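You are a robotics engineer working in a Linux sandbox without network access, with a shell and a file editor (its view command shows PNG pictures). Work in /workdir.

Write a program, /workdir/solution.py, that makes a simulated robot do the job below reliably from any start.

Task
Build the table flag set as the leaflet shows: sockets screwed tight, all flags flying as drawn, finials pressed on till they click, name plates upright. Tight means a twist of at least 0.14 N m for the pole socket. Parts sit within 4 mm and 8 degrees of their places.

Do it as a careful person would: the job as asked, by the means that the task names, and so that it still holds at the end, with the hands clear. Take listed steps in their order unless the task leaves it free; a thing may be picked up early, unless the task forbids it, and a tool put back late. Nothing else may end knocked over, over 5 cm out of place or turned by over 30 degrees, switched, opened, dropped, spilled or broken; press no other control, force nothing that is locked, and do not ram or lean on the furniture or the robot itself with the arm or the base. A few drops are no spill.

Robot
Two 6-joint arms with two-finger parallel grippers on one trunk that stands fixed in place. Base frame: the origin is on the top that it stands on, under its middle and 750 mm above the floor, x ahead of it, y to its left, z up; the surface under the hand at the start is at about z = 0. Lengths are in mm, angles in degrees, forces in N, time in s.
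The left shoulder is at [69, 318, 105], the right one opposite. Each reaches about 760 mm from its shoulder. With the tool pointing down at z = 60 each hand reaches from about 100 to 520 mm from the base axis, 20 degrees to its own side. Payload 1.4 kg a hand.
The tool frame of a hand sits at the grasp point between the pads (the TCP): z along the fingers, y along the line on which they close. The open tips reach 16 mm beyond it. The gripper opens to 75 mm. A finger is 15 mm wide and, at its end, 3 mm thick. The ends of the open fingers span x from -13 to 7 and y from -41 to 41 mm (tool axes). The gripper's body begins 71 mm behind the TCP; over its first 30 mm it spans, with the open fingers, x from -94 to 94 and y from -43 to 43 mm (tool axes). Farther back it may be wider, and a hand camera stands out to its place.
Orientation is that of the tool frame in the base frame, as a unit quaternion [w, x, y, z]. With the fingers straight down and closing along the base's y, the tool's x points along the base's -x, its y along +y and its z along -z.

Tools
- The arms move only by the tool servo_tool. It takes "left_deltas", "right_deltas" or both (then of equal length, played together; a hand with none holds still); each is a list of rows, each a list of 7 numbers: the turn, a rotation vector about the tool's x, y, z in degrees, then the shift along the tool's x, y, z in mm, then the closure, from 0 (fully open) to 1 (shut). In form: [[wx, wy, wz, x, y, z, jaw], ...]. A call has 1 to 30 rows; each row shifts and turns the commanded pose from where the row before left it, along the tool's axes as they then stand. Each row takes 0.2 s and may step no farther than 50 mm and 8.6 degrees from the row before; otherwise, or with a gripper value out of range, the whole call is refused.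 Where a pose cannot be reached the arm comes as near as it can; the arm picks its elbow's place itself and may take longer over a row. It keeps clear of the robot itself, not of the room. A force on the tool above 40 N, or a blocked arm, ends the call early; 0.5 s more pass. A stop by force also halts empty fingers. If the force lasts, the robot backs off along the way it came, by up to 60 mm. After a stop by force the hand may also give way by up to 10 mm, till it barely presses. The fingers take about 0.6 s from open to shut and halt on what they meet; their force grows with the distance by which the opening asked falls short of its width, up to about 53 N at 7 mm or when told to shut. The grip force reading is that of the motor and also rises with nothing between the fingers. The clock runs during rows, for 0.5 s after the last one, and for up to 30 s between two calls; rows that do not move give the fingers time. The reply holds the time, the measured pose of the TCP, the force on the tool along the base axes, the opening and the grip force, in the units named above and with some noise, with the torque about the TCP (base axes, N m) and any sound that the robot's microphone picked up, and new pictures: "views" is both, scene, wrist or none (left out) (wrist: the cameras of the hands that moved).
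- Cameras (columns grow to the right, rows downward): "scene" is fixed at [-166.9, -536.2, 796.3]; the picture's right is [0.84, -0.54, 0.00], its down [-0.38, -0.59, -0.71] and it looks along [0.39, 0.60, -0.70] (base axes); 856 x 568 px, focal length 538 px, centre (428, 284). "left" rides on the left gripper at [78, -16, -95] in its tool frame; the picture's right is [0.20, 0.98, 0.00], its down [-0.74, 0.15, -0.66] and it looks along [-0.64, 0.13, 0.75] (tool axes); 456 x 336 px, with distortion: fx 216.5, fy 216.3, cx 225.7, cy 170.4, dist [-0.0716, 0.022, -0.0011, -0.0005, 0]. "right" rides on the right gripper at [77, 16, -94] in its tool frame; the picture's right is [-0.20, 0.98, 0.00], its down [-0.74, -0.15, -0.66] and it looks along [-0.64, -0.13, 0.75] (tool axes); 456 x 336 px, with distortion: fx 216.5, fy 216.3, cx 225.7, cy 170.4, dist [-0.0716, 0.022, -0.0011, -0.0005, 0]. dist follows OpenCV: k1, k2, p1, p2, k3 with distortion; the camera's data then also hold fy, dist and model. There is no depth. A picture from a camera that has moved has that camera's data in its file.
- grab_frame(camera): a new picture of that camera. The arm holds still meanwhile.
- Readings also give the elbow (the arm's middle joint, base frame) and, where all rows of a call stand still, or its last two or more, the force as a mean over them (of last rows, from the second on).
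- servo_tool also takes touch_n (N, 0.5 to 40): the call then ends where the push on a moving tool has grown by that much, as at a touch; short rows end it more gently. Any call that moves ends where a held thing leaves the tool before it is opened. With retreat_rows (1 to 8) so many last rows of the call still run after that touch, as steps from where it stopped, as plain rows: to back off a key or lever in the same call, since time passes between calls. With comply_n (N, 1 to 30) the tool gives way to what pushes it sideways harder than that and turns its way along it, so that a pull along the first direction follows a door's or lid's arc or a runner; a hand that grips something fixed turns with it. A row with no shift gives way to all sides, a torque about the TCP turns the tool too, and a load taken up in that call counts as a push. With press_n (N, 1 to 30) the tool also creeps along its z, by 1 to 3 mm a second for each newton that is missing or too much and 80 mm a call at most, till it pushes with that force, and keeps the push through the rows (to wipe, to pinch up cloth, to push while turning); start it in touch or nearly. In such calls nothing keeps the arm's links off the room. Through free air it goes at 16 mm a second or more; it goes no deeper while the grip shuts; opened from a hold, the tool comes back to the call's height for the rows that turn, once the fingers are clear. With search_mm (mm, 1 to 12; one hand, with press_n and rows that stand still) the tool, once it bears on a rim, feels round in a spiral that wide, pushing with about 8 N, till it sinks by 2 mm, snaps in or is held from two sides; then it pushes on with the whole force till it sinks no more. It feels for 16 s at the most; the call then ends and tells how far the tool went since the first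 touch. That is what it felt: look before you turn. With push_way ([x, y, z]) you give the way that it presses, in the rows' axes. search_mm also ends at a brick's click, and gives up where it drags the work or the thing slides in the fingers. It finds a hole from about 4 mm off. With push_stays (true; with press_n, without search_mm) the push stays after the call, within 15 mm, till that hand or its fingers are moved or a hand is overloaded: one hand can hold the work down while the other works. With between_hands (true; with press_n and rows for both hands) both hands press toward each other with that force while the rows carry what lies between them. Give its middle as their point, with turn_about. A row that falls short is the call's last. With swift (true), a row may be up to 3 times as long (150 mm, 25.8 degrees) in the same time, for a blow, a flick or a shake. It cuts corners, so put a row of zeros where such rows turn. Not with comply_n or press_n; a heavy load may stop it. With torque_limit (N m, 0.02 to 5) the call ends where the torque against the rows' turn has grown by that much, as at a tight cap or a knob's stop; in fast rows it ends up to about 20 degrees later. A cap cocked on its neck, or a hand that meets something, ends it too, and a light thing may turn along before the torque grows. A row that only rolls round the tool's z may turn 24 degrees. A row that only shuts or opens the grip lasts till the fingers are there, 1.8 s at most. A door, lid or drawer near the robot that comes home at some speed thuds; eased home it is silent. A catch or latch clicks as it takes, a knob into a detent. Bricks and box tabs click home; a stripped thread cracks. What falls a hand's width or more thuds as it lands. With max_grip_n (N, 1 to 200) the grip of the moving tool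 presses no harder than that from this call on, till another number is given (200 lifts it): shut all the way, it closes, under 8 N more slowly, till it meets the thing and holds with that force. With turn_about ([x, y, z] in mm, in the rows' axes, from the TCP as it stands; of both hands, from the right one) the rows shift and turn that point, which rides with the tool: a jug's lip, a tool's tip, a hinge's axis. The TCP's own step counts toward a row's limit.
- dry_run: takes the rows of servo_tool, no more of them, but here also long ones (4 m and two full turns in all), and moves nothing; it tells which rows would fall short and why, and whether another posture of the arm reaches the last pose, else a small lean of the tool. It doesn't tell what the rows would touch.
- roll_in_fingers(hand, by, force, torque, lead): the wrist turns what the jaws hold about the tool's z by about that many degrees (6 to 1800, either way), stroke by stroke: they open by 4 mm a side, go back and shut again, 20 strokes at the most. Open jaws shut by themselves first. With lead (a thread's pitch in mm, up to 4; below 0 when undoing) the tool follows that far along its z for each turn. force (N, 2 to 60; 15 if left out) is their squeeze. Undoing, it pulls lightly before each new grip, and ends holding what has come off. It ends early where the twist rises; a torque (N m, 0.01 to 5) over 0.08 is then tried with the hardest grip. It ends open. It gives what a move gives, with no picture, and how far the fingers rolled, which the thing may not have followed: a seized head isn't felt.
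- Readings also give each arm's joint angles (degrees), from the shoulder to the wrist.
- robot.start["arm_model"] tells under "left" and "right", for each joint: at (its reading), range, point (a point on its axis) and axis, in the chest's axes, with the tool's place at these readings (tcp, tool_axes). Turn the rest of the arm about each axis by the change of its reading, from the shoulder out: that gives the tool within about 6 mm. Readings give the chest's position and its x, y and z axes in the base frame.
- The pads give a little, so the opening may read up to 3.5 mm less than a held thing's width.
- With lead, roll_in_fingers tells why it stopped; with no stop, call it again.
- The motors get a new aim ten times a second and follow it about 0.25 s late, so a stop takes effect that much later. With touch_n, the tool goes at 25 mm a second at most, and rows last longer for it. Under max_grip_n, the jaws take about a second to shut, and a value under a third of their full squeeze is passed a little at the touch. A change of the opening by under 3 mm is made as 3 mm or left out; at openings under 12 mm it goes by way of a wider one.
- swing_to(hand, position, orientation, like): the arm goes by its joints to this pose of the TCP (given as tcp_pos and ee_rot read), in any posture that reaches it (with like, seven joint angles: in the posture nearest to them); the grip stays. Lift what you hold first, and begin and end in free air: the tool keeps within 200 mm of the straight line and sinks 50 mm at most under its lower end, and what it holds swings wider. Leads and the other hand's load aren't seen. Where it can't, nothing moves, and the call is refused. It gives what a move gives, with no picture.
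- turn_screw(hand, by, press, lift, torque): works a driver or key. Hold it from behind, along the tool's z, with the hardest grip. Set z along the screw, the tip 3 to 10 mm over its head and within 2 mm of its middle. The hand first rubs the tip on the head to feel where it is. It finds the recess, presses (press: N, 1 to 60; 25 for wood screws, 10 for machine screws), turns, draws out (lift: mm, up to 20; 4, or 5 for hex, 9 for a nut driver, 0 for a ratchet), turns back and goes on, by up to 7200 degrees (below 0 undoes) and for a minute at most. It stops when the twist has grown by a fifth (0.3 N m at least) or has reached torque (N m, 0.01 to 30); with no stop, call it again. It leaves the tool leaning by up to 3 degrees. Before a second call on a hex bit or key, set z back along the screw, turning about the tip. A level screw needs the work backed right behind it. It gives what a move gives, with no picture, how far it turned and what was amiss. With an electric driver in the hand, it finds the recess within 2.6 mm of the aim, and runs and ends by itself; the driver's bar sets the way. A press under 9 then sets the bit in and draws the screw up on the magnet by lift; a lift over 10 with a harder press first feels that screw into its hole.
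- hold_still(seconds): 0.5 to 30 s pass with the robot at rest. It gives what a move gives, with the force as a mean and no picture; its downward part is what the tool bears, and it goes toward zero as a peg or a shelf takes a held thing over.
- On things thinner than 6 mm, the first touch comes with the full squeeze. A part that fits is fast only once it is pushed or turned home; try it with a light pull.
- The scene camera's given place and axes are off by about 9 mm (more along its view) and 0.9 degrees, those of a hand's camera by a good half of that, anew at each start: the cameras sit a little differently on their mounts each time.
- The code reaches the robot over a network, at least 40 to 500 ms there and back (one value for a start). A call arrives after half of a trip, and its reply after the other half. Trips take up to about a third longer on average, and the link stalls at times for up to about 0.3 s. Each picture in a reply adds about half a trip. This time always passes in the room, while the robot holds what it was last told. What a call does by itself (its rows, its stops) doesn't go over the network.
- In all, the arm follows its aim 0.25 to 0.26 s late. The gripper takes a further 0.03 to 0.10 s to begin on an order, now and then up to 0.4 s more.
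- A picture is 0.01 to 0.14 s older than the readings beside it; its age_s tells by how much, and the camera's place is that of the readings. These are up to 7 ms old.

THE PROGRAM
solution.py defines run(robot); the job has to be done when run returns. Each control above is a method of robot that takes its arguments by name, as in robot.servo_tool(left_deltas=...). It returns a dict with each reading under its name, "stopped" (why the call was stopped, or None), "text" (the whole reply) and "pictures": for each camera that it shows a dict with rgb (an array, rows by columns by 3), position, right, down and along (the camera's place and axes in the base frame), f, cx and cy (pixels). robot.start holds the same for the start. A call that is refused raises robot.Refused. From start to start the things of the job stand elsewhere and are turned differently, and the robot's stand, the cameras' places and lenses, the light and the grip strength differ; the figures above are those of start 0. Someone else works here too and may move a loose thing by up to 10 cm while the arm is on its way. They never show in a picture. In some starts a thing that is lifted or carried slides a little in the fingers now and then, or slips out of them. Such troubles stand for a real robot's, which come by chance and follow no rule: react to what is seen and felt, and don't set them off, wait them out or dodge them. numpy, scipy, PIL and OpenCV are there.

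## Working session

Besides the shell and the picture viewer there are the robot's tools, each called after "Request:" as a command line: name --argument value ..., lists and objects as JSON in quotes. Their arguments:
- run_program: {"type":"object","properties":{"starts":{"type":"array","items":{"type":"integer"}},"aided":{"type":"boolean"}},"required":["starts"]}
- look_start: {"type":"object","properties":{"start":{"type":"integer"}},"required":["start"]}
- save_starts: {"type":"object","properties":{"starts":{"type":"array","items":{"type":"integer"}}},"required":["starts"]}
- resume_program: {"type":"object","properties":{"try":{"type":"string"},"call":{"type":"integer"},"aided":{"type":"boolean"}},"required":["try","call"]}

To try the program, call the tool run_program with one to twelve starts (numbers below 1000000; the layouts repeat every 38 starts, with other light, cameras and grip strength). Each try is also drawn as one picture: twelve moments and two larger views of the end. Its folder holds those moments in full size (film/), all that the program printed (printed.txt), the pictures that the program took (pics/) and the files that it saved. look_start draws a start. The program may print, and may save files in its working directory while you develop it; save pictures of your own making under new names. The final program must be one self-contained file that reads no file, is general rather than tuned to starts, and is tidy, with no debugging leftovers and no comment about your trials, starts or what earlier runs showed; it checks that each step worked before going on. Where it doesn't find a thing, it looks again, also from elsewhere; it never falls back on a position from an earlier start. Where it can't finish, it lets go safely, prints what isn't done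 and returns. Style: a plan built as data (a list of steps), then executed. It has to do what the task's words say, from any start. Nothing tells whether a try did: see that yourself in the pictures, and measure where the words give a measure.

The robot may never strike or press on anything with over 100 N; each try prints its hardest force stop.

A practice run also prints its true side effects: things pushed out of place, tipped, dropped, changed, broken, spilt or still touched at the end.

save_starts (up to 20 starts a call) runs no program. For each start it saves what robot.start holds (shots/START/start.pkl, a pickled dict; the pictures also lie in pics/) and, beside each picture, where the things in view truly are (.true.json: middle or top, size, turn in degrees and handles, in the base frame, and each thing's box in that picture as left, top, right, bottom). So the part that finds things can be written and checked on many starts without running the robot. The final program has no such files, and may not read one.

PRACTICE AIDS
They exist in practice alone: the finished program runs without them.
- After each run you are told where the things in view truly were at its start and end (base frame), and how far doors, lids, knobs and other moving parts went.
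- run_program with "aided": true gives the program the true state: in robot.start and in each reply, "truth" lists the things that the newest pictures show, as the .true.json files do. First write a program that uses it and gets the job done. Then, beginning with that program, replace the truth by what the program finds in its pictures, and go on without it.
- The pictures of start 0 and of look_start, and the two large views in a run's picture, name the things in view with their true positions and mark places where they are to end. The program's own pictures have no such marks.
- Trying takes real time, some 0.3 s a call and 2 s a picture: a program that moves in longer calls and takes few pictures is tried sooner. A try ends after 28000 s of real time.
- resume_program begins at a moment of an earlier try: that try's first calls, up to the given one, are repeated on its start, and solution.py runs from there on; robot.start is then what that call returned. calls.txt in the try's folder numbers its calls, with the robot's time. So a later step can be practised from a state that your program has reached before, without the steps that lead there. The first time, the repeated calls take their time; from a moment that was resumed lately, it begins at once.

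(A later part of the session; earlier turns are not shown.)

```bash
cd /workdir; cat > t74.py <<'EOF'
from off import *
cell=load('040_start68',86); m=cell.all(FLAG_BOARD)[0].pose[:2,3]; V=cell.views[:28]; O=cell.others()
V=[v.without([o for o in O if o.kind in SHOWY]) for v in V]
W=[v.without(cell.all(LEADS)) for v in V]
for h in (11,34): 
    S=colour_spots(W,'blue',h,59,m-300,m+300); print(h,S[:5].round().tolist())
print([colour_spots([v],'blue',34,59,m-300,m+300)[:1].round().tolist() for v in W[-8:]])
T=shift(362,-258,8)@turn(Z,79); c=carry(T,[(45,0,30)])[0]
for face in (None,T[:3,Y]):
    near=best_views(V,c,30,9,face); t=fit_thing(FLAGS[1],match_colours(FLAGS[1],T[None],near)[0],near,O); print(t.middle().round(),t.score,t.support,[V.index(v) for v in near],[round(float(agreement(FLAGS[1],t.pose[None],[v])[0]),2) for v in near])
near=best_views(V,c,30,9); s,P=rough_poses(FLAGS[1],c,near); print(s,[(carry(p,[(45,0,30)])[0].round().tolist(),round(lean(p))) for p in P])
ims=[]
for k in (3,5,14,19,24,27):
    v=V[k]; v.votes('blue',np.zeros((1,1,2))); p=v.pixels(c[None])[0].astype(int)
    f=lambda im: np.pad(im,((90,90),(90,90),(0,0)))[p[1]:p[1]+180,p[0]:p[0]+180][::-1,::-1]
    ims.append(np.vstack([f(v.rgb),f(np.dstack([v.maps['blue'],v.maps['blue'],W[k].open//2]))]))
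cv2.imwrite('v/a.png',np.hstack(ims)[...,::-1])
EOF
python t74.py
```

```text
11 []
34 []
[[[378.0, -265.0, 34.0]], [], [], [[397.0, -191.0, 34.0]], [[397.0, -181.0, 34.0]], [], [], []]
[ 369. -218.   37.] 0.14308915382946275 0.620443947957651 [17, 27, 4, 19, 26, 14, 8, 20, 24] [-0.26, -0.21, -0.23, 0.49, -0.18, 0.24, -0.27, 0.05, 0.25]
[ 370. -218.   36.] 0.2544559229804266 0.7129156165180626 [19, 14, 17, 8, 20, 24, 3, 23] [0.49, 0.22, -0.26, -0.27, 0.04, 0.25, -0.27, 0.34]
0.03137261795398766 [([365.0, -218.0, 38.0], 0), ([377.0, -210.0, 30.0], 0), ([377.0, -217.0, 30.0], 0), ([378.0, -210.0, 30.0], 0), ([406.0, -251.0, 15.0], 90), ([407.0, -218.0, 15.0], 90)]
```

View /workdir/v/a.png

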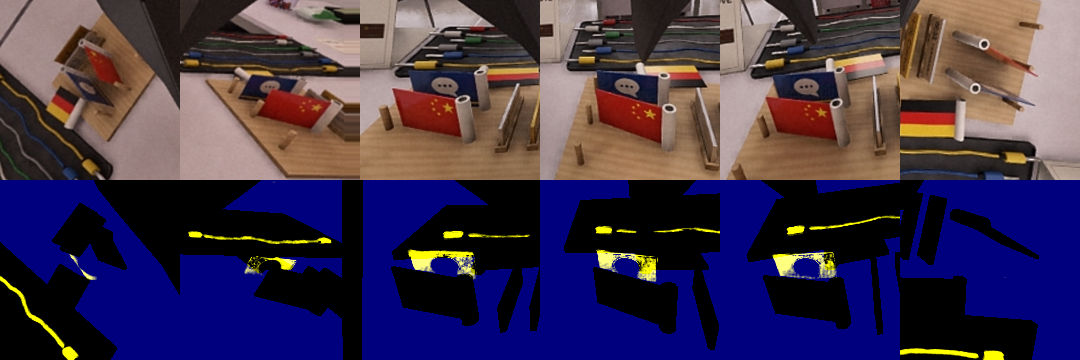

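```bash
cd /workdir; cat > t75.py <<'EOF'
import build; build.build((),'S.py')
from off import *
import glob,S
from tt import truth_at,vcalls
P=[((0.22, 0.25, 0.34, 0.37), (0.38, 0.44, 998, 999), (25, 45, 998, 999)),((0.22, 0.25, 0.335, 0.36), (0.355, 0.40, 998, 999), (15, 32, 998, 999)),((0.22, 0.25, 0.325, 0.345), (0.345, 0.38, 998, 999), (15, 32, 998, 999))]
for run in sorted(glob.glob('runs/040_*')+glob.glob('runs/037_*')):
    run=run[5:]; ck=sorted(int(f[-8:-4]) for f in glob.glob(f'runs/{run}/ck*'))
    try: cell=load(run,ck[0])
    except Exception as e: print(run,e); continue
    if not cell.views: print(run,'no views',ck[:3]); continue
    out=[]
    for p in P:
        S.COLOURS['blue']=p
        for v in cell.views: v.maps.pop('blue',None)
        F=search(FLAGS[1],cell.views[:28],*TABLE,cell.others())
        out.append([(t.middle().round().astype(int).tolist(),round(lean(t.pose)),round(t.score,2)) for t in F])
    print(run,*out,flush=True)
EOF
python t75.py
```

```text
037_start56 no views [63, 165, 272]
037_start57 [([219, -221, 5], 92, 0.58)] [([219, -221, 5], 92, 0.66)] [([219, -221, 5], 92, 0.7)]
037_start58 [([320, -407, 7], 91, 0.7)] [([320, -406, 7], 91, 0.73)] [([320, -406, 7], 91, 0.73)]
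037_start59 no views [63, 171, 279]
037_start60 [([280, -259, 35], 1, 0.52)] [([280, -259, 35], 1, 0.61)] [([280, -259, 35], 1, 0.62)]
037_start61 [] [([-22, 49, 35], 13, 0.53)] [([-33, 45, 28], 2, 0.51)]
037_start62 [([296, -33, 34], 2, 0.39)] [([296, -33, 35], 2, 0.54)] [([296, -33, 35], 2, 0.57)]
037_start63 [([327, -299, 27], 2, 0.36)] [([327, -299, 27], 1, 0.47)] [([327, -299, 27], 1, 0.5)]
037_start64 no views [63, 167, 253]
037_start65 no views [63, 198, 321]
040_start63 [([327, -299, 28], 1, 0.35)] [([327, -299, 28], 1, 0.46)] [([327, -299, 28], 1, 0.49)]
040_start66 [([256, -228, 41], 1, 0.54)] [([256, -228, 41], 1, 0.6)] [([256, -228, 40], 1, 0.63)]
040_start67 [([290, -350, 13], 90, 0.65)] [([290, -350, 13], 90, 0.72)] [([290, -350, 13], 90, 0.73)]
040_start68 [] [([373, -218, 40], 11, 0.23)] [([371, -218, 38], 5, 0.21)]
040_start69 no views [63, 182, 300]
040_start70 no views [63, 148, 261]
040_start71 [([295, -204, 12], 90, 0.65)] [([295, -204, 12], 90, 0.73)] [([295, -204, 12], 90, 0.75)]
040_start72 [([406, -98, 33], 8, 0.5)] [([406, -98, 34], 8, 0.58)] [([406, -98, 34], 8, 0.61)]
040_start73 no views [63, 171, 294]
040_start75 [([297, -249, 38], 2, 0.57)] [([297, -249, 38], 2, 0.63)] [([297, -249, 38], 2, 0.66)]
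040_start76 [([243, -163, 11], 90, 0.66)] [([243, -163, 11], 90, 0.7)] [([243, -163, 11], 90, 0.71)]
040_start77 no views [63, 83, 171]
```

```bash
cd /workdir; cat > t76.py <<'EOF'
from off import *
from tt import truth_at,vcalls
import S
print({(t['name'],*t['centre']) for c in vcalls('037_start61')[:45] for t in truth_at('037_start61',c) if 'flag' in t['name']})
cell=load('037_start61',63); V=cell.views[:28]
ims=[]
for v in best_views(V,np.array([-22,49,35.]),30,6):
    p=v.pixels(np.array([[-22,49,35.]]))[0].astype(int)
    ims.append(np.pad(v.rgb,((90,90),(90,90),(0,0)))[p[1]:p[1]+180,p[0]:p[0]+180][::-1,::-1])
cv2.imwrite('v/a.png',np.hstack(ims)[...,::-1])
EOF
python t76.py
```

```text
{('flag set base', 348.0, -198.0, 17.0), ('german table flag', 443.0, -419.0, 9.0), ('office flag', 338.0, -444.0, 37.0), ('flag pole', 408.0, 165.0, 87.0), ('flag pole', 288.0, 165.0, 87.0), ('chinese table flag', 408.0, -452.0, 37.0), ('flag pole', 348.0, 165.0, 87.0), ('flag board', 348.0, -495.0, 21.0)}
```

View /workdir/v/a.png

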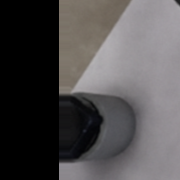

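```bash
cd /workdir; cat > e15.py <<'EOF'
from ed import *
sub('c_colours','''"blue": ((0.22, 0.25, 0.34, 0.37), (0.38, 0.44, 998, 999), (25, 45, 998, 999)),''','''"blue": ((0.22, 0.25, 0.335, 0.36), (0.36, 0.405, 998, 999), (15, 32, 998, 999)),''')
sub('h_search','''[other for other in others if other.kind is LEADS]''','''[other for other in others if other.kind is LEADS or other.kind.name == "mast"]''')
sub('h_search','''                if near:
''','''                if len(near) > 1:
''')
EOF
python e15.py; cat > t75.py <<'EOF'
import build; build.build((),'S.py')
from off import *
import glob,S
for run in ('037_start61','040_start68','040_start63','037_start62'):
    ck=sorted(int(f[-8:-4]) for f in glob.glob(f'runs/{run}/ck*'))
    cell=load(run,ck[0]); 
    for v in cell.views: v.maps.pop('blue',None)
    O=[t for t in cell.others() if t.kind is not FLAGS[1]]
    for n in (28,len(cell.views)):
        F=search(FLAGS[1],cell.views[:n],*TABLE,O)
        print(run,n,[(t.middle().round().astype(int).tolist(),round(lean(t.pose)),round(t.score,2)) for t in F])
EOF
python t75.py; cat src/p_flags.py
```

```text
037_start61 28 [([341, -445, 33], 2, 0.27)]
037_start61 28 [([341, -445, 33], 2, 0.27)]
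040_start68 28 []
040_start68 28 []
040_start63 28 [([327, -299, 28], 1, 0.45)]
040_start63 28 [([327, -299, 28], 1, 0.45)]
037_start62 28 [([296, -33, 35], 2, 0.54)]
037_start62 28 [([296, -33, 35], 2, 0.54)]


# ---------------------------------------------------------------- flags

SLEEVE_GRIPS = Grips(FLAGS[0], 14.6, 28, 20, lambda x, height, tilt, depth: ((height - 30) / 20) ** 2 + ((abs(tilt) - 65) / 50) ** 2 + ((depth - 6) / 7) ** 2,
                     [0], (22, 36, 48), ROUND, both_ways(range(30, 151, 10)), (4, 9), rolls=True)
PINCH_GRIPS = Grips(FLAGS[0], 14.6, 22, 20, lambda x, height, tilt, depth: 8 / np.maximum(overhang(tilt, depth), 0.1) + ((height - 30) / 20) ** 2 + ((abs(tilt) - 90) / 16) ** 2,
                    [0], (18, 30, 42), both_ways([*range(52, 73, 4), *range(108, 129, 4)]), both_ways(range(70, 111, 10)), np.arange(11.5, 16, 0.7), press=2.5, rolls=True)
CLOTH_GRIPS = Grips(FLAGS[0], 1.2, 18, 20, lambda x, height, tilt, depth: 1 + ((x - 30) / 35) ** 2 + ((abs(tilt) - 55) / 60) ** 2,
                    (25, 50, 78), (14, 30, 46), (0, 180), np.arange(-170, 171, 10), (8,))
FLAG_END_GRIPS = Grips(FLAGS[0], 60, 72, 15, lambda x, height, tilt, depth: 2 + ((depth - 8) / 7) ** 2,
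                       [0], [0], (0, 180), np.arange(-180, 180, 7.5), (6, 9.5, 12), shift(z=30) @ turn(X, 90))
FLAG_GRIPS = (SLEEVE_GRIPS, PINCH_GRIPS, CLOTH_GRIPS, FLAG_END_GRIPS)
FLAG_RESTS = tuple((lying, (0, -10, 10)) for lying in FLAGS[0].rests[1:])
CLOTH_TOP = COLLAR_TOP + 58
PULL = 110.0  # how far a hand draws one flag from another; most of it only bends the soft arms


def free_swing(cell, flag, k):
    """The angles from the base's x, to either side, at which a flag can hang on its pole and still be swung home."""
    angles = np.arange(0, 360, 10)
    balls = moved_balls(seat(cell, STUDS[k], COLLAR_TOP) @ turn(Z, angles), flag.kind.balls)
    free = gap_to_things(balls, cell.others(flag, cell.mounted[POLE, k])) > 2
    return np.r_[0, angles[1:][np.cumprod(free[1:]) > 0], -angles[1:][np.cumprod(free[:0:-1]) > 0]]


def flag_errand(cell, flag, k):
    yaws = np.unique(wrap(free_swing(cell, flag, k)))
    goals = seat(cell, STUDS[k], COLLAR_TOP) @ turn(Z, yaws)

    def move(arm, grips, grasps, costs):
        return None if grips is FLAG_END_GRIPS else cheapest_move(
            cell, arm, flag, grips, grasps, costs, goals, (yaws != 0) + np.abs(yaws) / 70, POLE_TOP - COLLAR_TOP + 17)

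    return Errand(flag, FLAG_GRIPS, 40, move, FLAG_RESTS)


def covered(cell, flag):
    """Whether another loose flag lies on this one."""
    others = [other for other in cell.loose(*FLAGS) if other is not flag]
    rising = moved_balls(shift(z=np.array([10, 20, 30])) @ flag.pose, flag.kind.balls)
    return not cell.holder(flag) and gap_to_things(rising, others).min() < -0.5


def wedging(poses, other):
    """How deep the cloth of a flag at these poses is in the sleeve of another, or the other's cloth in its sleeve."""
    cloth, relative = np.column_stack(grid(np.linspace(7, 91, 22), [0], np.linspace(2, 58, 15))), inverse(other.pose) @ poses
    return -np.min([FLAGS[0].solids[0].distance(carry(T, cloth)).min(-1) for T in (relative, inverse(relative))], 0)


def stuck_to(flag, flags, depth=2.5):
    return [other for other in flags if other is not flag and wedging(flag.pose, other) > depth]


def way_out(flag, other):
    """The direction, in a flag's frame and along the cloth that is stuck, in which it soonest comes free of another."""
    cloth = min((flag, other), key=lambda one: (other if one is flag else flag).distance(carry(one.pose, one.kind.balls[:, :3])).min())
    ways = (cloth.pose @ turn(Y, np.arange(0, 360, 15)))[:, :3, X]
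    stuck = wedging(pose(position=ways[:, None] * np.arange(100, -1, -4)[:, None]) @ flag.pose, other) > -3
    return ways[(stuck.argmax(1) + 10 * ways @ unit(flag.middle() - other.middle())).argmax()] @ flag.pose[:3, :3]


def pull_apart(cell, knot):
    """Lifts flags that are stuck together, passes them on till a hand has a firm grip on the midmost, and pulls the others off it."""
    poses, links = {flag: flag.pose for flag in knot}, {flag: len(stuck_to(flag, knot)) for flag in knot}
    first = easiest(cell, [Errand(flag, FLAG_GRIPS[:3], 40, any_grip) for flag in knot])
    arm = fetch(cell, first.thing.kind, lambda *_: first, None).arm
    while len(poses) > 1:
        arm.riders = {flag: inverse(poses[arm.held]) @ at for flag, at in poses.items() if flag is not arm.held}
        arm.set_opening(0)
        midmost = links[arm.held] >= len(poses) - 1
        flag, pulls = (min if midmost else max)(arm.riders, key=links.get), midmost and arm.grips is not PINCH_GRIPS
        away = PULL * way_out(flag, arm.held) * pulls
        print("    tangle", arm.name, arm.held.kind.name, flag.kind.name, pulls, away)
        meet(cell, arm, Errand(flag, (CLOTH_GRIPS, SLEEVE_GRIPS), 0, any_grip), away)
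        taker, arm.riders = cell.other(arm), {other: at for other, at in arm.riders.items() if other is not flag}
        if not pulls:
            taker.riders = {other: inverse(poses[flag]) @ at for other, at in poses.items() if other is not flag}
            hand_over(cell, arm)
            arm = taker
            continue
        for hand in cell.arms:
            hand.set_opening(0, max_grip_n=200)
        start, goal = taker.tool, flag.pose @ shift(*away) @ taker.grasp
        for share in np.linspace(0.1, 1, 10):
            taker.follow(taker.postures(nudge(start, offset(goal, start) * np.linspace(share - 0.1, share, 4)[1:, None])))
            print("    pull", share * PULL, offset(taker.tool, start), taker.force, taker.width, arm.width)
        del poses[flag]
        cell.busy = None
        check_grip(taker)
        put_away(cell, taker)
    put_away(cell, arm)


def untangle_flags(cell):
    flags = cell.all(*FLAGS)
    for count in range(4):
        for arm in cell.arms:
            if arm.held is not None:
                put_away(cell, arm)
        for flag in flags:
            if count or cell.troubles or stuck_to(flag, flags, -3):
                locate(cell, flag)
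        knot = [flag for flag in flags if stuck_to(flag, flags)]
        if not knot:
            return
        pull_apart(cell, knot)
    raise Trouble("the flags don't come apart")


def hang_flag(cell, k):
    flag = cell.all(FLAGS[k])[0]
    if covered(cell, flag) and not cell.troubles:
        raise Trouble(f"the {flag.kind.name} lies under another")
    move = fetch(cell, FLAGS[k], flag_errand, k)
    arm = move.arm
    print("    flag yaw", heading(inverse(cell.base.pose) @ move.goal), arm.grips.width, arm.grips.opening)
    Insertion(cell, move, Thing(BARE_TOP, seat(cell, STUDS[k], POLE_TOP)), POLE_TOP - COLLAR_TOP, (1.3, 1.3), 10).run()
    lower(arm, seat(cell, STUDS[k], COLLAR_TOP), POLE_TOP - COLLAR_TOP, 20, max_grip_n=4)
    let_go(arm)
    flag.pose, cell.mounted[flag.kind, k] = seat(cell, STUDS[k], COLLAR_TOP) @ turn(Z, heading(inverse(cell.base.pose) @ flag.pose)), flag
    withdraw(arm)


def sight_flag(cell, k):
    """Finds how a flag hangs on its pole, and gives its angle from the base's x."""
    flag, pole = cell.mounted[FLAGS[k], k], cell.mounted[POLE, k]
    hung = seat(cell, STUDS[k], COLLAR_TOP) @ turn(Z, heading(inverse(cell.base.pose) @ flag.pose))
    views, others = [], cell.others(flag, pole)
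    for count in (2, 1, 1):
        views = look_round(cell, carry(hung, [(35, 0, 40)])[0], 190, count, views, skip=[flag, pole], elevation=50)
        best = max((fit_thing(flag.kind, start, views, others, (1.5, 1.5, 1, 1.2, 1.2, 8), pivot=(0, 0, 0))
                    for start in [hung] + likely_turns(flag.kind, hung, views, np.arange(0, 360, 4))), key=lambda seen: seen.score + seen.support)
        print(f"    flag seen {best.score:.2f} {best.support:.2f}", untwist(inverse(seat(cell, STUDS[k], COLLAR_TOP)) @ best.pose))
        if best.support > 0.6:
            break
    if not best.support > 0.4:
        check_seat(cell, flag.kind, k)
        raise Trouble(f"the {flag.kind.name} is not to be seen on its pole")
    flag.pose = best.pose
    return heading(inverse(cell.base.pose) @ flag.pose)


def best_push(cell, k, start, end):
    """An arm and a path of its tool that push the cloth from one angle round to another, or else half of the way."""
    flag, axis, way = cell.mounted[FLAGS[k], k], seat(cell, STUDS[k], CLOTH_TOP), np.sign(end - start)
    axis[:2, 3] = flag.at(0, 0, 52)[:2] if abs(start) < 30 else cell.mounted[POLE, k].at(0, 0, 135)[:2]

    def path(postures, radius, angles):
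        return touching_poses(axis @ turn(Z, angles) @ shift(radius) @ turn(Z, 90 - 90 * way), postures, 13)

    choices = []
    for share, radius, arm in itertools.product((1, 0.5), (72, 55, 38), cell.free_arms()):
        if choices and share < 1:
            break
        ends = start - 12 * way, start + share * (end - start)
        space = cell.space(arm, arm.hand(0), [flag])
        space.things.append(obstacle("sleeve", flag.kind.solids[:1], flag.pose))
        cost, posture = best_poke(space, path(POKES, radius, np.linspace(*ends, int(abs(ends[1] - ends[0]) / 25) + 2)), 40)
        if np.isfinite(cost):
            angles = ends[0] + (ends[1] - ends[0]) * np.r_[0, eased(int(abs(ends[1] - ends[0]) / 3) + 3)]
            choices.append((cost + (72 - radius) / 12, arm, path(posture[None], radius, angles)[0]))
    if not choices:
        raise Trouble(f"no finger gets to the {flag.kind.name}")
    return min(choices, key=lambda choice: choice[0])[1:]


def fly_flag(cell, k, within=2.5, goal=0):
    """Swings a flag round its pole with a fingertip till it flies along the base, or at an angle to it; tells how many pushes that took."""
    flag, end = cell.mounted[FLAGS[k], k], None
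    for count in range(8):
        angle, cell.zones = sight_flag(cell, k), []
        if abs(angle - goal) < max(within, 0.7 * count):
            return count
        end = goal if end is None or abs(angle - goal) > 8 else np.clip(end - 0.8 * angle, -5, 5)
        swing = free_swing(cell, flag, k)
        if not swing.min() - 20 < angle < swing.max() + 20:
            angle -= np.sign(angle) * 360
        arm, tools = best_push(cell, k, angle, end)
        print("    push", arm.name, angle, 180 - lean(tools[0]), len(tools))
        cell.go(arm, arm.postures(shift(z=POKE_RISE) @ tools[0]), 0)
        poke(arm, tools)
        flag.pose = seat(cell, STUDS[k], COLLAR_TOP) @ turn(Z, goal)
        cell.zones = [obstacle("swing of the cloth", [lathe([(0, 93), (60, 93)])], flag.pose)]
    raise Trouble(f"the {flag.kind.name} doesn't stay where it is pushed")


def fit_flag(cell, k):
    if (FLAGS[k], k) not in cell.mounted:
        hang_flag(cell, k)
    fly_flag(cell, k)


def check_flags(cell):
    """Looks at every flag again, and sets right those that have been brushed aside."""
    for _ in range(3):
        if not sum(fly_flag(cell, k, 3.6) for k in (2, 1, 0)):
            return
    raise Trouble("the flags don't all stay along the base")
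```

```bash
cd /workdir; cat > t71.py <<'EOF'
from off import *
def show(F): return [(t.middle().round().tolist(),round(lean(t.pose)),round(t.score,2)) for t in F]
cell=load('040_start68',108); m=cell.all(FLAG_BOARD)[0].pose[:2,3]; V=cell.views; print(len(V))
for v in V: v.maps.pop('blue',None)
for n in (28,29,30,32,34,36,38,42,48):
    print(n,show(search(FLAGS[1],V[:n],m-300,m+300,cell.others())))
EOF
python t71.py; cat src/j_moves.py src/g_planning.py
```

```text
48
28 [([370.0, -218.0, 36.0], 1, 0.42)]
29 [([370.0, -218.0, 36.0], 1, 0.42)]
30 [([369.0, -218.0, 36.0], 1, 0.41)]
32 [([369.0, -218.0, 37.0], 1, 0.41)]
34 [([433.0, -291.0, 10.0], 81, 0.14)]
36 [([369.0, -218.0, 37.0], 1, 0.41)]
38 [([369.0, -218.0, 36.0], 1, 0.43)]
42 [([369.0, -218.0, 36.0], 1, 0.38)]
48 [([369.0, -218.0, 36.0], 1, 0.46)]


# ---------------------------------------------------------------- choosing how to hold and move a part

APPROACH = 40.0  # the straight last stretch to a grip, along the fingers
NEEDED = 4.0  # the least room for the hand at its work; the fingertips may come nearer


class Grips:
    """The ways to hold a kind of part: the tool's poses in the part's frame, and what each costs.

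    In the given frame, the pads meet the part at (x, 0, height), depth beyond the TCP, and the tool leans by tilt
    from z toward a heading. The fingers are sent press farther, till they touch what the part lies on; a part that
    rolls may turn round its z as they shut."""

    def __init__(self, kind, width, opening, force, cost, xs, heights, headings, tilts, depths, frame=np.eye(4), press=0.0, rolls=False):
        self.kind, self.width, self.opening, self.force, self.press, self.rolls = kind, width, opening, force, press, rolls
        x, height, tilt, depth = grid(xs, heights, tilts, depths)
        self.tools, self.costs, free = np.zeros((0, 4, 4)), np.zeros(0), None
        for towards in headings:
            tools = frame @ shift(x, 0, height) @ turn(Z, towards) @ turn(Y, 180 - tilt) @ shift(0.3 * (TIP - depth), 0, -depth)
            if free is None or abs(kind.size[X] - kind.size[Y]) > 1:
                free = self.fitting(tools)
            self.tools = np.concatenate([self.tools, tools[free]])
            self.costs = np.concatenate([self.costs, (cost(x, height, tilt, depth) + np.zeros(len(x)))[free]])

    def fitting(self, tools):
        """At which of the tool poses nothing but the pads meets the part."""
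        part, free = Thing(self.kind, np.eye(4)), np.ones(len(tools), bool)
        for gap, back in ((self.width, 0), (self.opening, 0), (self.opening, 12), (self.opening, 30)):
            balls = moved_balls(tools[free] @ shift(z=-back), gripper_balls(1, gap))
            room = part.distance(balls[..., :3].reshape(-1, 3)).reshape(balls.shape[:2]) - balls[..., 3]
            free[free] = (room.min(1) > -0.45) & (room[:, 2 * len(FINGER_BALLS):].min(1) > 5)
        return free


def both_ways(angles):
    return np.outer((1, -1), angles).ravel()


def overhang(tilt, depth):
    """How far a fingertip reaches past the middle of a rod that crosses the pad at that tilt and depth."""
    return (TIP - depth) * np.abs(np.sin(np.radians(tilt))) + 5.7 * np.abs(np.cos(np.radians(tilt)))


@dataclass
class Move:
    cost: float
    arm: Arm
    grips: Grips
    grasp: np.ndarray
    goal: np.ndarray
    resting: np.ndarray = None  # how the thing will lie, if the goal is only a stop on the table


def work_hand(arm, opening):
    """The gripper's balls as it opens for a grip, shrunk toward the tips by what these may come nearer."""
    balls = gripper_balls(arm.side, opening)
    balls[:, 3] -= np.interp(balls[:, 2], (-30, 5), (0, NEEDED - 0.3))
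    return balls


def reach_costs(arm, tools, rise):
    """What it costs to come near the joints' limits at these tool poses, on the way in and above them."""
    postures = arm.solve(np.array([tools, tools @ shift(z=-APPROACH), shift(z=rise) @ tools]))
    leeway, elbow = arm.leeway(postures).min(0), np.nan_to_num(postures[..., 2]).min(0)
    return np.where((leeway > 2.5) & (elbow > 37), 2 * ramp(leeway, 16, 2) ** 2 + 5 * ramp(elbow, 70, 37) ** 2, np.inf)


def push_costs(arm, tools, force):
    """What it costs in the wrist's strain to push down with a force at these tool poses."""
    postures = np.nan_to_num(arm.solve(tools))
    strain = arm.push_offset(postures, force)
    return np.where(arm.leeway(postures + strain) > 0, (np.abs(strain).max(-1) / 20) ** 2, np.inf)


def room_costs(space, tools, rise):
    """What it costs to come near the things round about at these tool poses, on the way in and above them."""
    costs = np.zeros(len(tools))
    for T in (tools, tools @ shift(z=-APPROACH / 2), tools @ shift(z=-APPROACH), shift(z=rise / 2) @ tools, shift(z=rise) @ tools):
        alive = np.flatnonzero(np.isfinite(costs))
        if len(alive):
            room = space.clearance(np.nan_to_num(space.arm.solve(T[alive])))
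            costs[alive] = np.maximum(costs[alive], np.where(room > 1.5, 3 * ramp(room, 16, NEEDED) ** 2 + 6 * ramp(room, NEEDED, 1.5), np.inf))
    return costs


def above_table(tools, hand):
    return (tools[:, 2, :3] @ hand[:, :3].T + tools[:, 2, 3:] - hand[:, 3]).min(1) > NEEDED - 1


def pick_options(cell, arm, thing, grips, rise, skip=()):
    """The grips, cheapest first, by which an arm can take a thing and lift it by rise, with their costs."""
    sunk = -gap_to_things(moved_balls(thing.pose, np.pad(thing.kind.corners, ((0, 0), (0, 1)))), cell.all(POLE_BOARD, FLAG_BOARD, LEADS))
    tools, hand = shift(z=np.clip(sunk, 0, 3)) @ thing.pose @ grips.tools, work_hand(arm, grips.opening)
    alive = np.flatnonzero((np.abs(tools[:, 2, Y]) < 0.55) & (tools[:, 2, Z] < 0.2) & above_table(tools, hand))
    costs = grips.costs[alive] + reach_costs(arm, tools[alive], rise) + 8 * tools[alive, 2, Y] ** 2
    for tool in thing.missed:
        costs += 7 * np.exp(-length(tools[alive, :3, 3] - tool[:3, 3]) / 40 - length(tools[alive, :3, Z] - tool[:3, Z]) / 0.5)
    alive, costs = cheap_first(alive, costs, 900)
    alive, costs = cheap_first(alive, costs + room_costs(cell.space(arm, hand, [thing, *skip]), tools[alive], rise), 400)
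    return grips.tools[alive], costs


def cheapest_move(cell, arm, thing, grips, grasps, costs, goals, goal_costs, rise, skip=(), force=0):
    """The best pair of one of the grasps and one of the goals, where the thing comes down from rise above it."""
    if not len(grasps) or not len(goals):
        return None
    goal, grasp = grid(np.arange(len(goals)), np.arange(len(grasps)))
    totals = costs[grasp] + (goal_costs + np.zeros(len(goals)))[goal]
    order, space, best = np.argsort(totals, kind="stable"), cell.space(arm, work_hand(arm, grips.opening), [thing, *skip]), None
    for pairs in np.array_split(order, len(order) // 3000 + 1):
        if best is not None and totals[pairs[0]] > best.cost - 0.3:
            break
        pairs = pairs[above_table(goals[goal[pairs]] @ grasps[grasp[pairs]], space.hand)]
        tools = goals[goal[pairs]] @ grasps[grasp[pairs]]
        pairs, sums = cheap_first(pairs, totals[pairs] + reach_costs(arm, tools, rise) + (push_costs(arm, tools, force) if force else 0), 600)
        for first in range(0, len(pairs), 100):
            if best is not None and sums[first] > best.cost - 0.3:
                break
            batch = pairs[first:first + 100]
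            tools = goals[goal[batch]] @ grasps[grasp[batch]]
            full = sums[first:first + 100] + room_costs(space, tools, rise)
            if force:
                strained = arm.solve(tools) + arm.push_offset(arm.solve(tools), force)
                full[space.gaps(strained)[:, 1] < 0] = np.inf
            if full.min() < (np.inf if best is None else best.cost):
                best = Move(full.min(), arm, grips, grasps[grasp[batch[full.argmin()]]], goals[goal[batch[full.argmin()]]])
    return best


def cheapest(moves):
    return min((move for move in moves if move is not None), key=lambda move: move.cost, default=None)


def all_round(at, step=15):
    """A pose, turned to every heading about its own z."""
    return at @ turn(Z, np.arange(0, 360, step))


def squared_up(T):
    """The pose of a round part, turned about its own z till its y is level and its x points down."""
    return T @ turn(Z, np.degrees(np.arctan2(-T[2, Y], -T[2, X])))


# ---------------------------------------------------------------- keeping clear

FAR = 30.0  # clearances beyond this all count the same
TRAVEL_MARGIN = 14.0
RETREATS = ((0, 35), (40, 0), (0, 80), (40, 60), (90, 0), (0, 140), (90, 120))  # back along the fingers, and up
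JOINT_WEIGHTS = np.array([1.3, 1.3, 1.1, 1, 1, 0.9])


def cheap_first(items, costs, most):
    order = np.argsort(costs)[:min(most, np.isfinite(costs).sum())]
    return items[order], costs[order]


def gap_to_things(balls, things):
    """For each set of balls (..., n, 4), the least gap to the table and the things."""
    flat = balls.reshape(-1, 4)
    gaps = np.minimum(flat[:, 2] - flat[:, 3], FAR)
    lows, highs = (flat[:, :3] - flat[:, 3:] - FAR).T.copy(), (flat[:, :3] + flat[:, 3:] + FAR).T.copy()
    low_all, high_all = lows.min(1), highs.max(1)
    for thing in things:
        low, high = thing.bounds()
        if (low < high_all).all() and (high > low_all).all():
            near = np.flatnonzero(np.all([(lows[k] < high[k]) & (highs[k] > low[k]) for k in range(3)], 0))
            if len(near):
                gaps[near] = np.minimum(gaps[near], thing.distance(flat[near, :3]) - flat[near, 3])
    return gaps.reshape(balls.shape[:-1]).min(-1)


def gap_between(some, others):
    apart = length(some[..., :, None, :3] - others[..., None, :, :3]) - some[..., :, None, 3] - others[..., None, :, 3]
    return apart.min((-1, -2))


class Space:
    """The room that one arm has: things stand in it, and the other arm keeps still in the given posture."""

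    def __init__(self, arm, things, other, other_joints, hand, skip=()):
        self.arm, self.things, self.hand = arm, things, hand
        rough = other.hand(other.width, skip)[2 * len(FINGER_BALLS) - 1:]
        self.other = np.concatenate([other.body(other_joints), moved_balls(other.frames(other_joints)[6], np.concatenate([rough, FINGER_HULL]))])

    def gaps(self, q):
        """For each posture, the least gap to what stands round the arm, and that to itself or to a posture that it must avoid."""
        q = np.atleast_2d(q)
        if len(q) > 400:
            return np.concatenate([self.gaps(part) for part in np.array_split(q, len(q) // 300 + 1)])
        frames, body = self.arm.frames(q), self.arm.body(q)
        tool, wrist = frames[:, 6], carry(inverse(self.arm.build.root), frames[:, 4, :3, 3])
        hand, guarded = moved_balls(tool, self.hand), moved_balls(tool, GUARDED_HULL)
        rough = np.concatenate([hand[:, 2 * len(FINGER_BALLS)::2], hand[:, 2 * len(FINGER_BALLS) + len(HAND_BALLS)][:, None],
                                moved_balls(tool, FINGER_HULL)], 1)
        outer = [gap_to_things(np.concatenate([hand, body[:, 4:]], 1), self.things), gap_between(np.concatenate([rough, body[:, 6:]], 1), self.other) - 10]
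        own = [gap_between(rough, body[:, :12]) - 4, gap_between(guarded, body[:, 2:3]), gap_between(guarded, GUARDED_FEET),
               gap_between(guarded, self.other[:3]) - 36, 1.5 * (q[:, 2] - 25), length(wrist[:, :2]) - 60]  # the last two: the elbow stretched, the wrist over the first joint
        shunned = [2 * (length((q - posture) * JOINT_WEIGHTS) - 10) for posture in self.arm.shunned]
        return np.column_stack([np.min(outer, 0), np.min(own + shunned, 0)])

    def clearance(self, q):
        return self.gaps(q).min(1)

    def route(self, start, goal, margin=TRAVEL_MARGIN):
        """Postures through which the arm gets from start to goal in straight lines of its joints, or None."""
        arm, ends = self.arm, np.array([start, goal])
        end_tools, end_gaps = arm.frames(ends)[:, 6], self.gaps(ends)

        def advance(a, b):
            """How far the way from one posture to another is free."""
            line = np.linspace(a, b, int(np.abs(a - b).max() / 1.6) + 3)
            for first in range(0, len(line), 24):
                tools = arm.frames(line[first:first + 24])[:, 6]
                away = length(tools[:, None, :3, 3] - end_tools[:, :3, 3]) + 50 * length(tools[:, None, :3, Z] - end_tools[:, :3, Z])
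                tight = (self.gaps(line[first:first + 24]) < np.minimum(margin, (end_gaps - 1.5 + 0.12 * away[..., None]).min(1))).any(1)
                if tight.any():
                    return line[int(0.8 * (first + tight.argmax()))]
            return b

        def grow(tree, target):
            chain = tree[length((np.array([chain[-1] for chain in tree]) - target) * JOINT_WEIGHTS).argmin()]
            longer = chain + [advance(chain[-1], target)]
            tree += [longer] * int(np.abs(longer[-1] - chain[-1]).max() > 2)
            return longer

        def shortened(chain):
            last = next((k for k in range(len(chain) - 1, 1, -1) if advance(chain[0], chain[k]) is chain[k]), 1)
            return [chain[last]] + (shortened(chain[last:]) if last < len(chain) - 1 else [])

        if advance(start, goal) is goal:
            return [goal]
        rng, trees, routes = np.random.default_rng(0), ([[start]], [[goal]]), []
        for count in range(900):
            own, other = trees[count % 2], trees[1 - count % 2]
            root = own[rng.integers(len(own)) * (count >= 2 * len(RETREATS))][-1]
            if count < 2 * len(RETREATS) or rng.random() < 0.4:
                tool, (back, up) = arm.frames(root)[6], RETREATS[count // 2 % len(RETREATS)]
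                target = arm.solve(nudge(tool, np.r_[up * UP - back * tool[:3, Z], 0, 0, 0] + rng.normal(size=6) * (count > 30) * (15, 15, 15, 8, 8, 8)))
            else:
                target = root + rng.choice([0, 0.5]) * (ends.mean(0) - root) + rng.normal(size=6) * rng.choice([8, 16, 30]) - (0, 10, 0, 5, 0, 0)
            if np.isfinite(target).all():
                one = grow(own, np.clip(target, JOINT_LOW + arm.build.zero + 3, JOINT_HIGH + arm.build.zero - 3))
                two = grow(other, one[-1])
                if two[-1] is one[-1]:
                    routes.append(shortened((one + two[-2::-1])[::1 - count % 2 * 2]))
            if len(routes) * count > 60:
                break
        if not routes and margin > 8:
            return self.route(start, goal, margin - 3.5)
        return min(routes, key=lambda stops: (length(np.diff([start] + stops, axis=0) * JOINT_WEIGHTS) + 25).sum(), default=None)
```

```bash
cd /workdir; cat src/m_fitting.py src/q_finials.py src/r_plates.py; grep -n "class Thing" -A22 src/b_shapes.py
```

```text
# ---------------------------------------------------------------- bringing a part into its seat

HOVER = 3.0


def seat(cell, place, height):
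    return cell.base.pose @ shift(*place, height)


def sight_base(cell, views, point):
    """Sets the base, with all that is on it, to where the views show it near a point."""
    seen = sight_stand(cell, cell.base, views, point)
    if seen.support < 0.45:
        cell.lost.add(cell.base)
        raise Trouble("the base has moved")
    if seen.support > 0:
        move_along(cell, cell.base, seen.pose)


def by_base(cell, view, point):
    """The view, moved so that it shows the base where that is taken to be."""
    seen = sight_stand(cell, cell.base, [view], point)
    return view.moved(cell.base.pose @ inverse(seen.pose), 0.4) if seen.support > 0.45 else view


def check_seat(cell, kind, k, view=None):
    """Makes sure from two sides that a part is in its seat. One that is found elsewhere counts as loose again."""
    part = cell.mounted[kind, k]
    in_base = inverse(cell.base.pose) @ part.pose

    def misplaced(seen):
        rises = carry(seen, kind.corners)[:, Z] - carry(cell.base.pose @ in_base, kind.corners)[:, Z]
        print("    in seat?", kind.name, rises.max(), (inverse(cell.base.pose @ in_base) @ seen)[:3, 3])
        return np.abs(rises).max() > 4.5 or length((inverse(cell.base.pose @ in_base) @ seen)[:2, 3]) > 5

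    if view:
        sight_base(cell, [view], part.pose[:3, 3])
        views = [view, by_base(cell, cell.look_at(part.pose[:3, 3] + 35 * UP, 180, skip=[part], square_to=view, elevation=40), part.pose[:3, 3])]
        seen = fit_thing(kind, part.pose, views, cell.others(part), (1.5, 1.5, 2, 3, 3, 3), (5, 3, 2))
        print(f"    seat support {seen.support:.2f}")
        if seen.support > 0.65 and not misplaced(seen.pose):
            return
    views, found = locate(cell, part), part.pose
    if length(found[:3, 3] - (cell.base.pose @ in_base)[:3, 3]) < 30:
        sight_base(cell, views, found[:3, 3])
    part.pose = found if misplaced(found) else cell.base.pose @ in_base
    if misplaced(found):
        del cell.mounted[kind, k]
        raise Trouble(f"the {kind.name} is not in its seat")


def sight_top(top, views, part):
    """Sets the top of a pole to where the views show it under a held part; tells whether they fix its place."""
    start = best_shift(top.kind.drawn, top.pose, [view.without([part]) for view in views], 12)
    fit = fit_outline(top.kind.drawn, start, views, (2, 2, 2, 1, 1, 0.1), part.pieces(), (3, 2, 2))
    print(f"    top seen {fit.support:.2f} n {fit.count}", fit.pose[:3, 3] - top.pose[:3, 3], fit.spread[:3], "from foot", fit.pose[:3, 3] - part.pose[:3, 3])
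    if fit.support > 0.5:
        top.pose, top.support = pose(top.pose[:3, :3], fit.pose[:3, 3]), fit.support
    return fit.support > 0.5 and fit.spread[:2].max() < 0.7


def likeliest_spot(misses, capture, sight_line):
    """Where a hole most likely is, from its supposed place, after the part has met its rim at these spots.

    The flatter the camera's line of sight, the less it tells about the distance."""
    steps = np.arange(-8, 8.1, 0.25)
    spots, along = np.dstack(np.meshgrid(steps, steps)), unit(sight_line[:2])
    stretch = np.clip(1.3 * length(sight_line[:2]) / abs(sight_line[Z]), 1, 2.5)
    belief = (1 + (length(spots - (spots @ along)[..., None] * along * (1 - 1 / stretch)) / 2) ** 2) ** -2.5
    for miss in misses:
        belief *= 1 - 0.92 * np.exp(-length((spots - miss) / capture) ** 4)
    return spots.reshape(-1, 2)[cv2.GaussianBlur(belief, (0, 0), sigmaX=2 * capture[0], sigmaY=2 * capture[1]).argmax()]


class Insertion:
    """Feels the held part into a hole or onto a pin of the target, whose rim lies that high above the move's goal.

    capture is how far off the part may be along the target's x and y, and probe how far below the rim it is sent."""

    def __init__(self, cell, move, target, rim, capture, probe):
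        self.cell, self.arm, self.part, self.target, self.capture, self.probe = cell, move.arm, move.arm.held, target, np.array(capture), probe
        self.at_rim, self.aside = inverse(target.pose) @ move.goal @ shift(z=rim), np.zeros(2)

    def tool(self, height):
        return self.target.pose @ shift(*self.aside, height) @ self.at_rim @ self.arm.grasp

    def place(self, T=None):
        """Where the part, or another pose, is from the part's place on the rim."""
        return (inverse(self.target.pose) @ (self.part.pose if T is None else T))[:3, 3] - self.at_rim[:3, 3]

    def line_up(self, height, tries):
        return self.arm.line_up(self.tool(height), -UP, 0.45 * self.capture.min(), tries, inverse(self.arm.grasp)[:3, 3])

    def sight_base(self, views):
        sight_base(self.cell, views, (self.target.pose @ self.at_rim)[:3, 3])

    def arrive(self):
        self.cell.go(self.arm, self.arm.postures(self.tool(HOVER + 14)))
        if self.target is self.cell.base:
            self.sight_base([check_grip(self.arm)])

    def take_sight(self, helped):
        """Looks where the target lies under the part, and gives the line of sight.

        If help is asked for, or the hand's own camera looks too flatly, the other hand looks on from the side."""
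        cell, arm, target, on_base = self.cell, self.arm, self.target, self.target is self.cell.base
        self.line_up(HOVER + 4 * (not on_base), 1)
        views = [check_grip(arm)]
        sight_line = self.place(views[0].camera)
        for _ in range(2):
            views += side_views(cell, arm, views) if helped or not on_base or unit(sight_line)[Z] < 0.5 else []
            if len(views) > 1:
                fit_grasp(arm, views)
                arm.taken = arm.grasp
            if on_base:
                self.sight_base(views)
            if on_base or sight_top(target, views, self.part):
                break
        if not on_base and not target.support > 0.5:
            cell.lost.add(min(cell.all(POLE), key=lambda pole: pole.distance(target.pose[None, :3, 3])))
            raise Trouble("the top of the pole is not to be seen")
        return UP if len(views) > 1 else sight_line

    def peck(self):
        """Lowers the part, shaking it a little if it stands on the rim, and tells whether it went in."""
        arm, probe, above = self.arm, self.probe, self.place()
        arm.glide(shift(z=-above[Z] - probe) @ arm.tool, 3)
        first = self.place()
        if self.place()[Z] > -0.55 * probe:
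            arm.servo(arm.aim + SHAKE)
        if -0.15 * probe > self.place()[Z] > -0.55 * probe:
            push(arm, 4)
        print("    peck", self.aside, "above", above, "reached", first, self.place(), arm.force)
        return self.place()[Z] < -0.55 * probe and length(self.place()[:2] / (self.capture + 6)) < 1

    def run(self):
        arm = self.arm
        self.arrive()
        for series in range(4):
            self.aside, misses = np.zeros(2), []
            arm.renew_aim(120)
            sight_line = self.take_sight(series > 0)
            for _ in range(2 + series if self.target is self.cell.base else 1 + series // 2):
                self.aside = likeliest_spot(misses, self.capture, sight_line)
                if self.line_up(HOVER, 4) > 3:
                    arm.stale = np.inf
                else:
                    misses.append(self.place()[:2])
                    if self.peck():
                        return
                arm.glide(shift(z=HOVER + 9 - self.place()[Z]) @ arm.tool, 5)
                if arm.stale == np.inf:
                    break
        raise Trouble(f"the {self.part.kind.name} doesn't find its seat")


def push(arm, force, at=None, **options):
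    """Bears straight down with a force, where the tool is or at another pose, shaking the joints so that all of it comes through."""
    posture = arm.joints if at is None else arm.postures(at)
    aim = (arm.read if at is None else arm.build.read_joints(posture, 0)) + arm.push_offset(posture, force)
    aims = np.concatenate([np.linspace(arm.aim, aim, int(np.abs(aim - arm.aim).max() / 2) + 4)[1:], aim + 0.6 * SHAKE])
    if force and arm.first_short(aims) is not None or arm.drive(aims, **options):
        arm.shunned.append(posture)
        raise Trouble(f"the {arm.name} arm can't bear down in that posture")


def lower(arm, rest, rim, drop, **options):
    """Slides the held part from a rim that high straight down to the height of a pose, or so near it that it may drop the rest."""
    top, height = arm.tool, rest[2, 3]
    for _ in range(8):
        left = arm.held.pose[2, 3] - height
        goal = shift(z=arm.tool[2, 3] - top[2, 3] - min(left + 2, 22)) @ top
        arm.glide(goal, 4, **options)
        if arm.tool[2, 3] - goal[2, 3] > 5 and arm.held.pose[2, 3] - height < rim - 14:
            arm.servo(arm.aim + SHAKE)
        print("    lower", arm.held.pose[2, 3] - height, offset(arm.tool, top), arm.force, arm.reply[arm.name + "_grasp_force"], arm.width)
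        if length(offset(arm.tool, top)[:2]) > 3.9:
            raise Trouble(f"the {arm.held.kind.name} goes down beside its seat")
        if left < 20 or arm.tool[2, 3] - goal[2, 3] > 8:
            break
    if arm.held.pose[2, 3] - height > drop:
        raise Trouble(f"the {arm.held.kind.name} sticks on its way down")


# ---------------------------------------------------------------- finials

FINIAL_GRIPS = Grips(FINIAL, 15.2, 27, 25, lambda x, height, tilt, depth: ((height - 10) / 4) ** 2 + (tilt / 60) ** 2 + ((depth - 7) / 7) ** 2,
                     [0], (7, 9.5, 12), ROUND, np.arange(-135, 136, 7.5), (3, 6, 9.5, 11, 12.5))
FINIAL_END_GRIPS = Grips(FINIAL, 27.5, 40, 10, lambda x, height, tilt, depth: 2 + ((depth - 6) / 7) ** 2,
                         [0], [0], (0, 180), np.arange(-180, 180, 7.5), (6, 9.5, 12), shift(z=13.75) @ turn(X, 90))
FINIAL_RESTS = ((FINIAL.rests[0], (0, 8, -8, 15, -15)), (FINIAL.rests[1], LYING_LEANS))
FINIAL_SEATED = POLE_TOP - 9
PRESSES = (9, 15, 20, 24, 27, 30, 33)


def lowest_tip(grasps, width):
    """How low the fingers reach beside the part that they hold, in its frame."""
    tips = moved_balls(grasps, gripper_balls(1, width)[:2 * len(FINGER_BALLS)])
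    return np.where(length(tips[..., :2]) < width / 2 + 4, tips[..., 2] - tips[..., 3], 99).min(-1)


def leaning_top(cell, k):
    """Where a pole's top is to be expected: the weight of the cloth tips it a little in its socket."""
    return seat(cell, STUDS[k], POLE_TOP) @ shift(x=3.5)


def finial_errand(cell, finial, k):
    goals = all_round(leaning_top(cell, k) @ shift(z=FINIAL_SEATED - POLE_TOP))

    def move(arm, grips, grasps, costs):
        fit = (lean(grasps) > 97) & (lowest_tip(grasps, grips.width) > (-4.8 if arm.held is finial else -2))
        return cheapest_move(cell, arm, finial, grips, grasps[fit], costs[fit], goals, 0, LIFT, force=27)

    return Errand(finial, (FINIAL_GRIPS,), LOW_LIFT, move, FINIAL_RESTS)


def press_finial(cell, k):
    """Puts a finial on a pole and presses ever harder till it is heard to click."""
    if (FINIAL, k) in cell.mounted:
        return
    move = fetch(cell, FINIAL, finial_errand, k)
    arm, finial = move.arm, move.arm.held
    arm.heard = ""
    Insertion(cell, move, Thing(CLAD_TOP, leaning_top(cell, k)), POLE_TOP - FINIAL_SEATED, (1.2, 1.2), 8).run()
    arm.set_opening(0, max_grip_n=200)
    entered = arm.tool[:3, 3]
    for force in PRESSES:
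        if "snap" in arm.heard or length(arm.tool[:3, 3] - entered) > 16:
            break
        push(arm, force)
        print("    press", force, arm.tool[:3, 3] - entered, arm.force, arm.width, arm.heard)
    push(arm, 0)
    if "snap" not in arm.heard:
        arm.glide(shift(z=20) @ arm.tool, 4)
        raise Trouble("the finial doesn't click")
    arm.settle(arm.solve(pose(arm.tool[:3, :3], entered - 2.5 * UP)))
    let_go(arm)
    finial.pose, cell.mounted[FINIAL, k] = leaning_top(cell, k) @ shift(z=FINIAL_SEATED - POLE_TOP), finial
    withdraw(arm)


# ---------------------------------------------------------------- name plates

PLATE_GRIPS = Grips(PLATES[0], 3.8, 18, 45, lambda x, height, tilt, depth: (x / 25) ** 2 + (tilt / 50) ** 2,
                    (-28, -14, 0, 14, 28), [25], (0, 180), np.arange(-80, 81, 10), [8])
PLATE_SEATED = 22.0
DIP = 7.0  # degrees by which a plate's first corner goes ahead
LEVELLING = ((4.5, DIP), (4, 4), (3, 1), (2, -1, 2), (2, -1, -2), (1, 0))  # mm along the slot, degrees of dip and of yaw


def plate_errand(cell, plate, k):
    back, half_turn = grid((0, 3, 5.5, 8, 11), (0, 180))
    goals = seat(cell, SLOTS[k], SLOT_TOP) @ turn(X, back) @ shift(z=PLATE_SEATED - SLOT_TOP) @ turn(Z, half_turn)

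    def move(arm, grips, grasps, costs):
        return cheapest_move(cell, arm, plate, grips, grasps, costs, goals, (back / 6) ** 2, LIFT)

    return Errand(plate, (PLATE_GRIPS,), LIFT, move)


def stand_plate(cell, k):
    """Dips one corner of a name plate into its slot, slides it to the slot's end, and lowers the other corner."""
    if (PLATES[k], k) in cell.mounted:
        return check_seat(cell, PLATES[k], k)
    plate = cell.all(PLATES[k])[0]
    if not next_move(cell, plate_errand(cell, plate, k), plate, 0):
        fly_flag(cell, 2 * k, 15, 50)  # its cloth may be in the hand's way; the last step swings it home
    move = fetch(cell, PLATES[k], plate_errand, k)
    arm, level = move.arm, inverse(cell.base.pose) @ move.goal
    corner = np.sign((arm.grasp @ arm.build.camera)[X, 3]) * np.array([45, 0, 0])

    def dipped(along, angle, yaw=0):
        return cell.base.pose @ level @ shift(*corner + along * unit(corner)) @ turn(Z, yaw) @ turn(Y, np.sign(corner[X]) * angle) @ shift(*-corner)

    move.goal = dipped(-8, DIP)
    Insertion(cell, move, cell.base, SLOT_TOP - PLATE_SEATED, (5, 1.3), 6).run()
    level = level @ shift(y=carry(inverse(dipped(0, 0)) @ plate.pose, [corner])[0, Y])
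    arm.glide(dipped(4.5, DIP) @ arm.grasp, 3)
    for stop in LEVELLING:
        push(arm, 7, dipped(*stop) @ arm.grasp, max_grip_n=20)
        print("    pushed to", stop, offset(arm.tool, dipped(0, 0) @ arm.grasp), arm.width)
    if arm.tool[2, 3] > (dipped(0, 0) @ arm.grasp)[2, 3] + 3:
        raise Trouble(f"the {plate.kind.name} doesn't go down into its slot")
    push(arm, 0)
    let_go(arm)
    plate.pose, cell.mounted[plate.kind, k] = seat(cell, SLOTS[k], PLATE_SEATED), plate
    withdraw(arm)
    check_seat(cell, plate.kind, k, arm.look())
80:class Thing:
81-    kind: Kind
82-    pose: np.ndarray
83-    score: float = 0.0
84-    support: float = 0.0
85-    tries: int = 0  # how often a hand has set out for it
86-    missed: tuple = ()  # the tool poses at which a grip on it has failed
87-
88-    def pieces(self):
89-        return [(solid, self.pose) for solid in self.kind.solids]
90-
91-    def merit(self):
92-        """How likely this pose is among others of the same thing, by the pictures and by the ways in which it can rest."""
93-        return self.score + np.nan_to_num(self.support) - 0.25 * ramp(np.abs(lean(self.kind.rests) - lean(self.pose)).min(), 8, 25)
94-
95-    def bounds(self):
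96-        corners = carry(self.pose, self.kind.corners)
97-        return corners.min(0), corners.max(0)
98-
99-    def at(self, *point):
100-        return carry(self.pose, [point])[0]
101-
102-    def middle(self):
```

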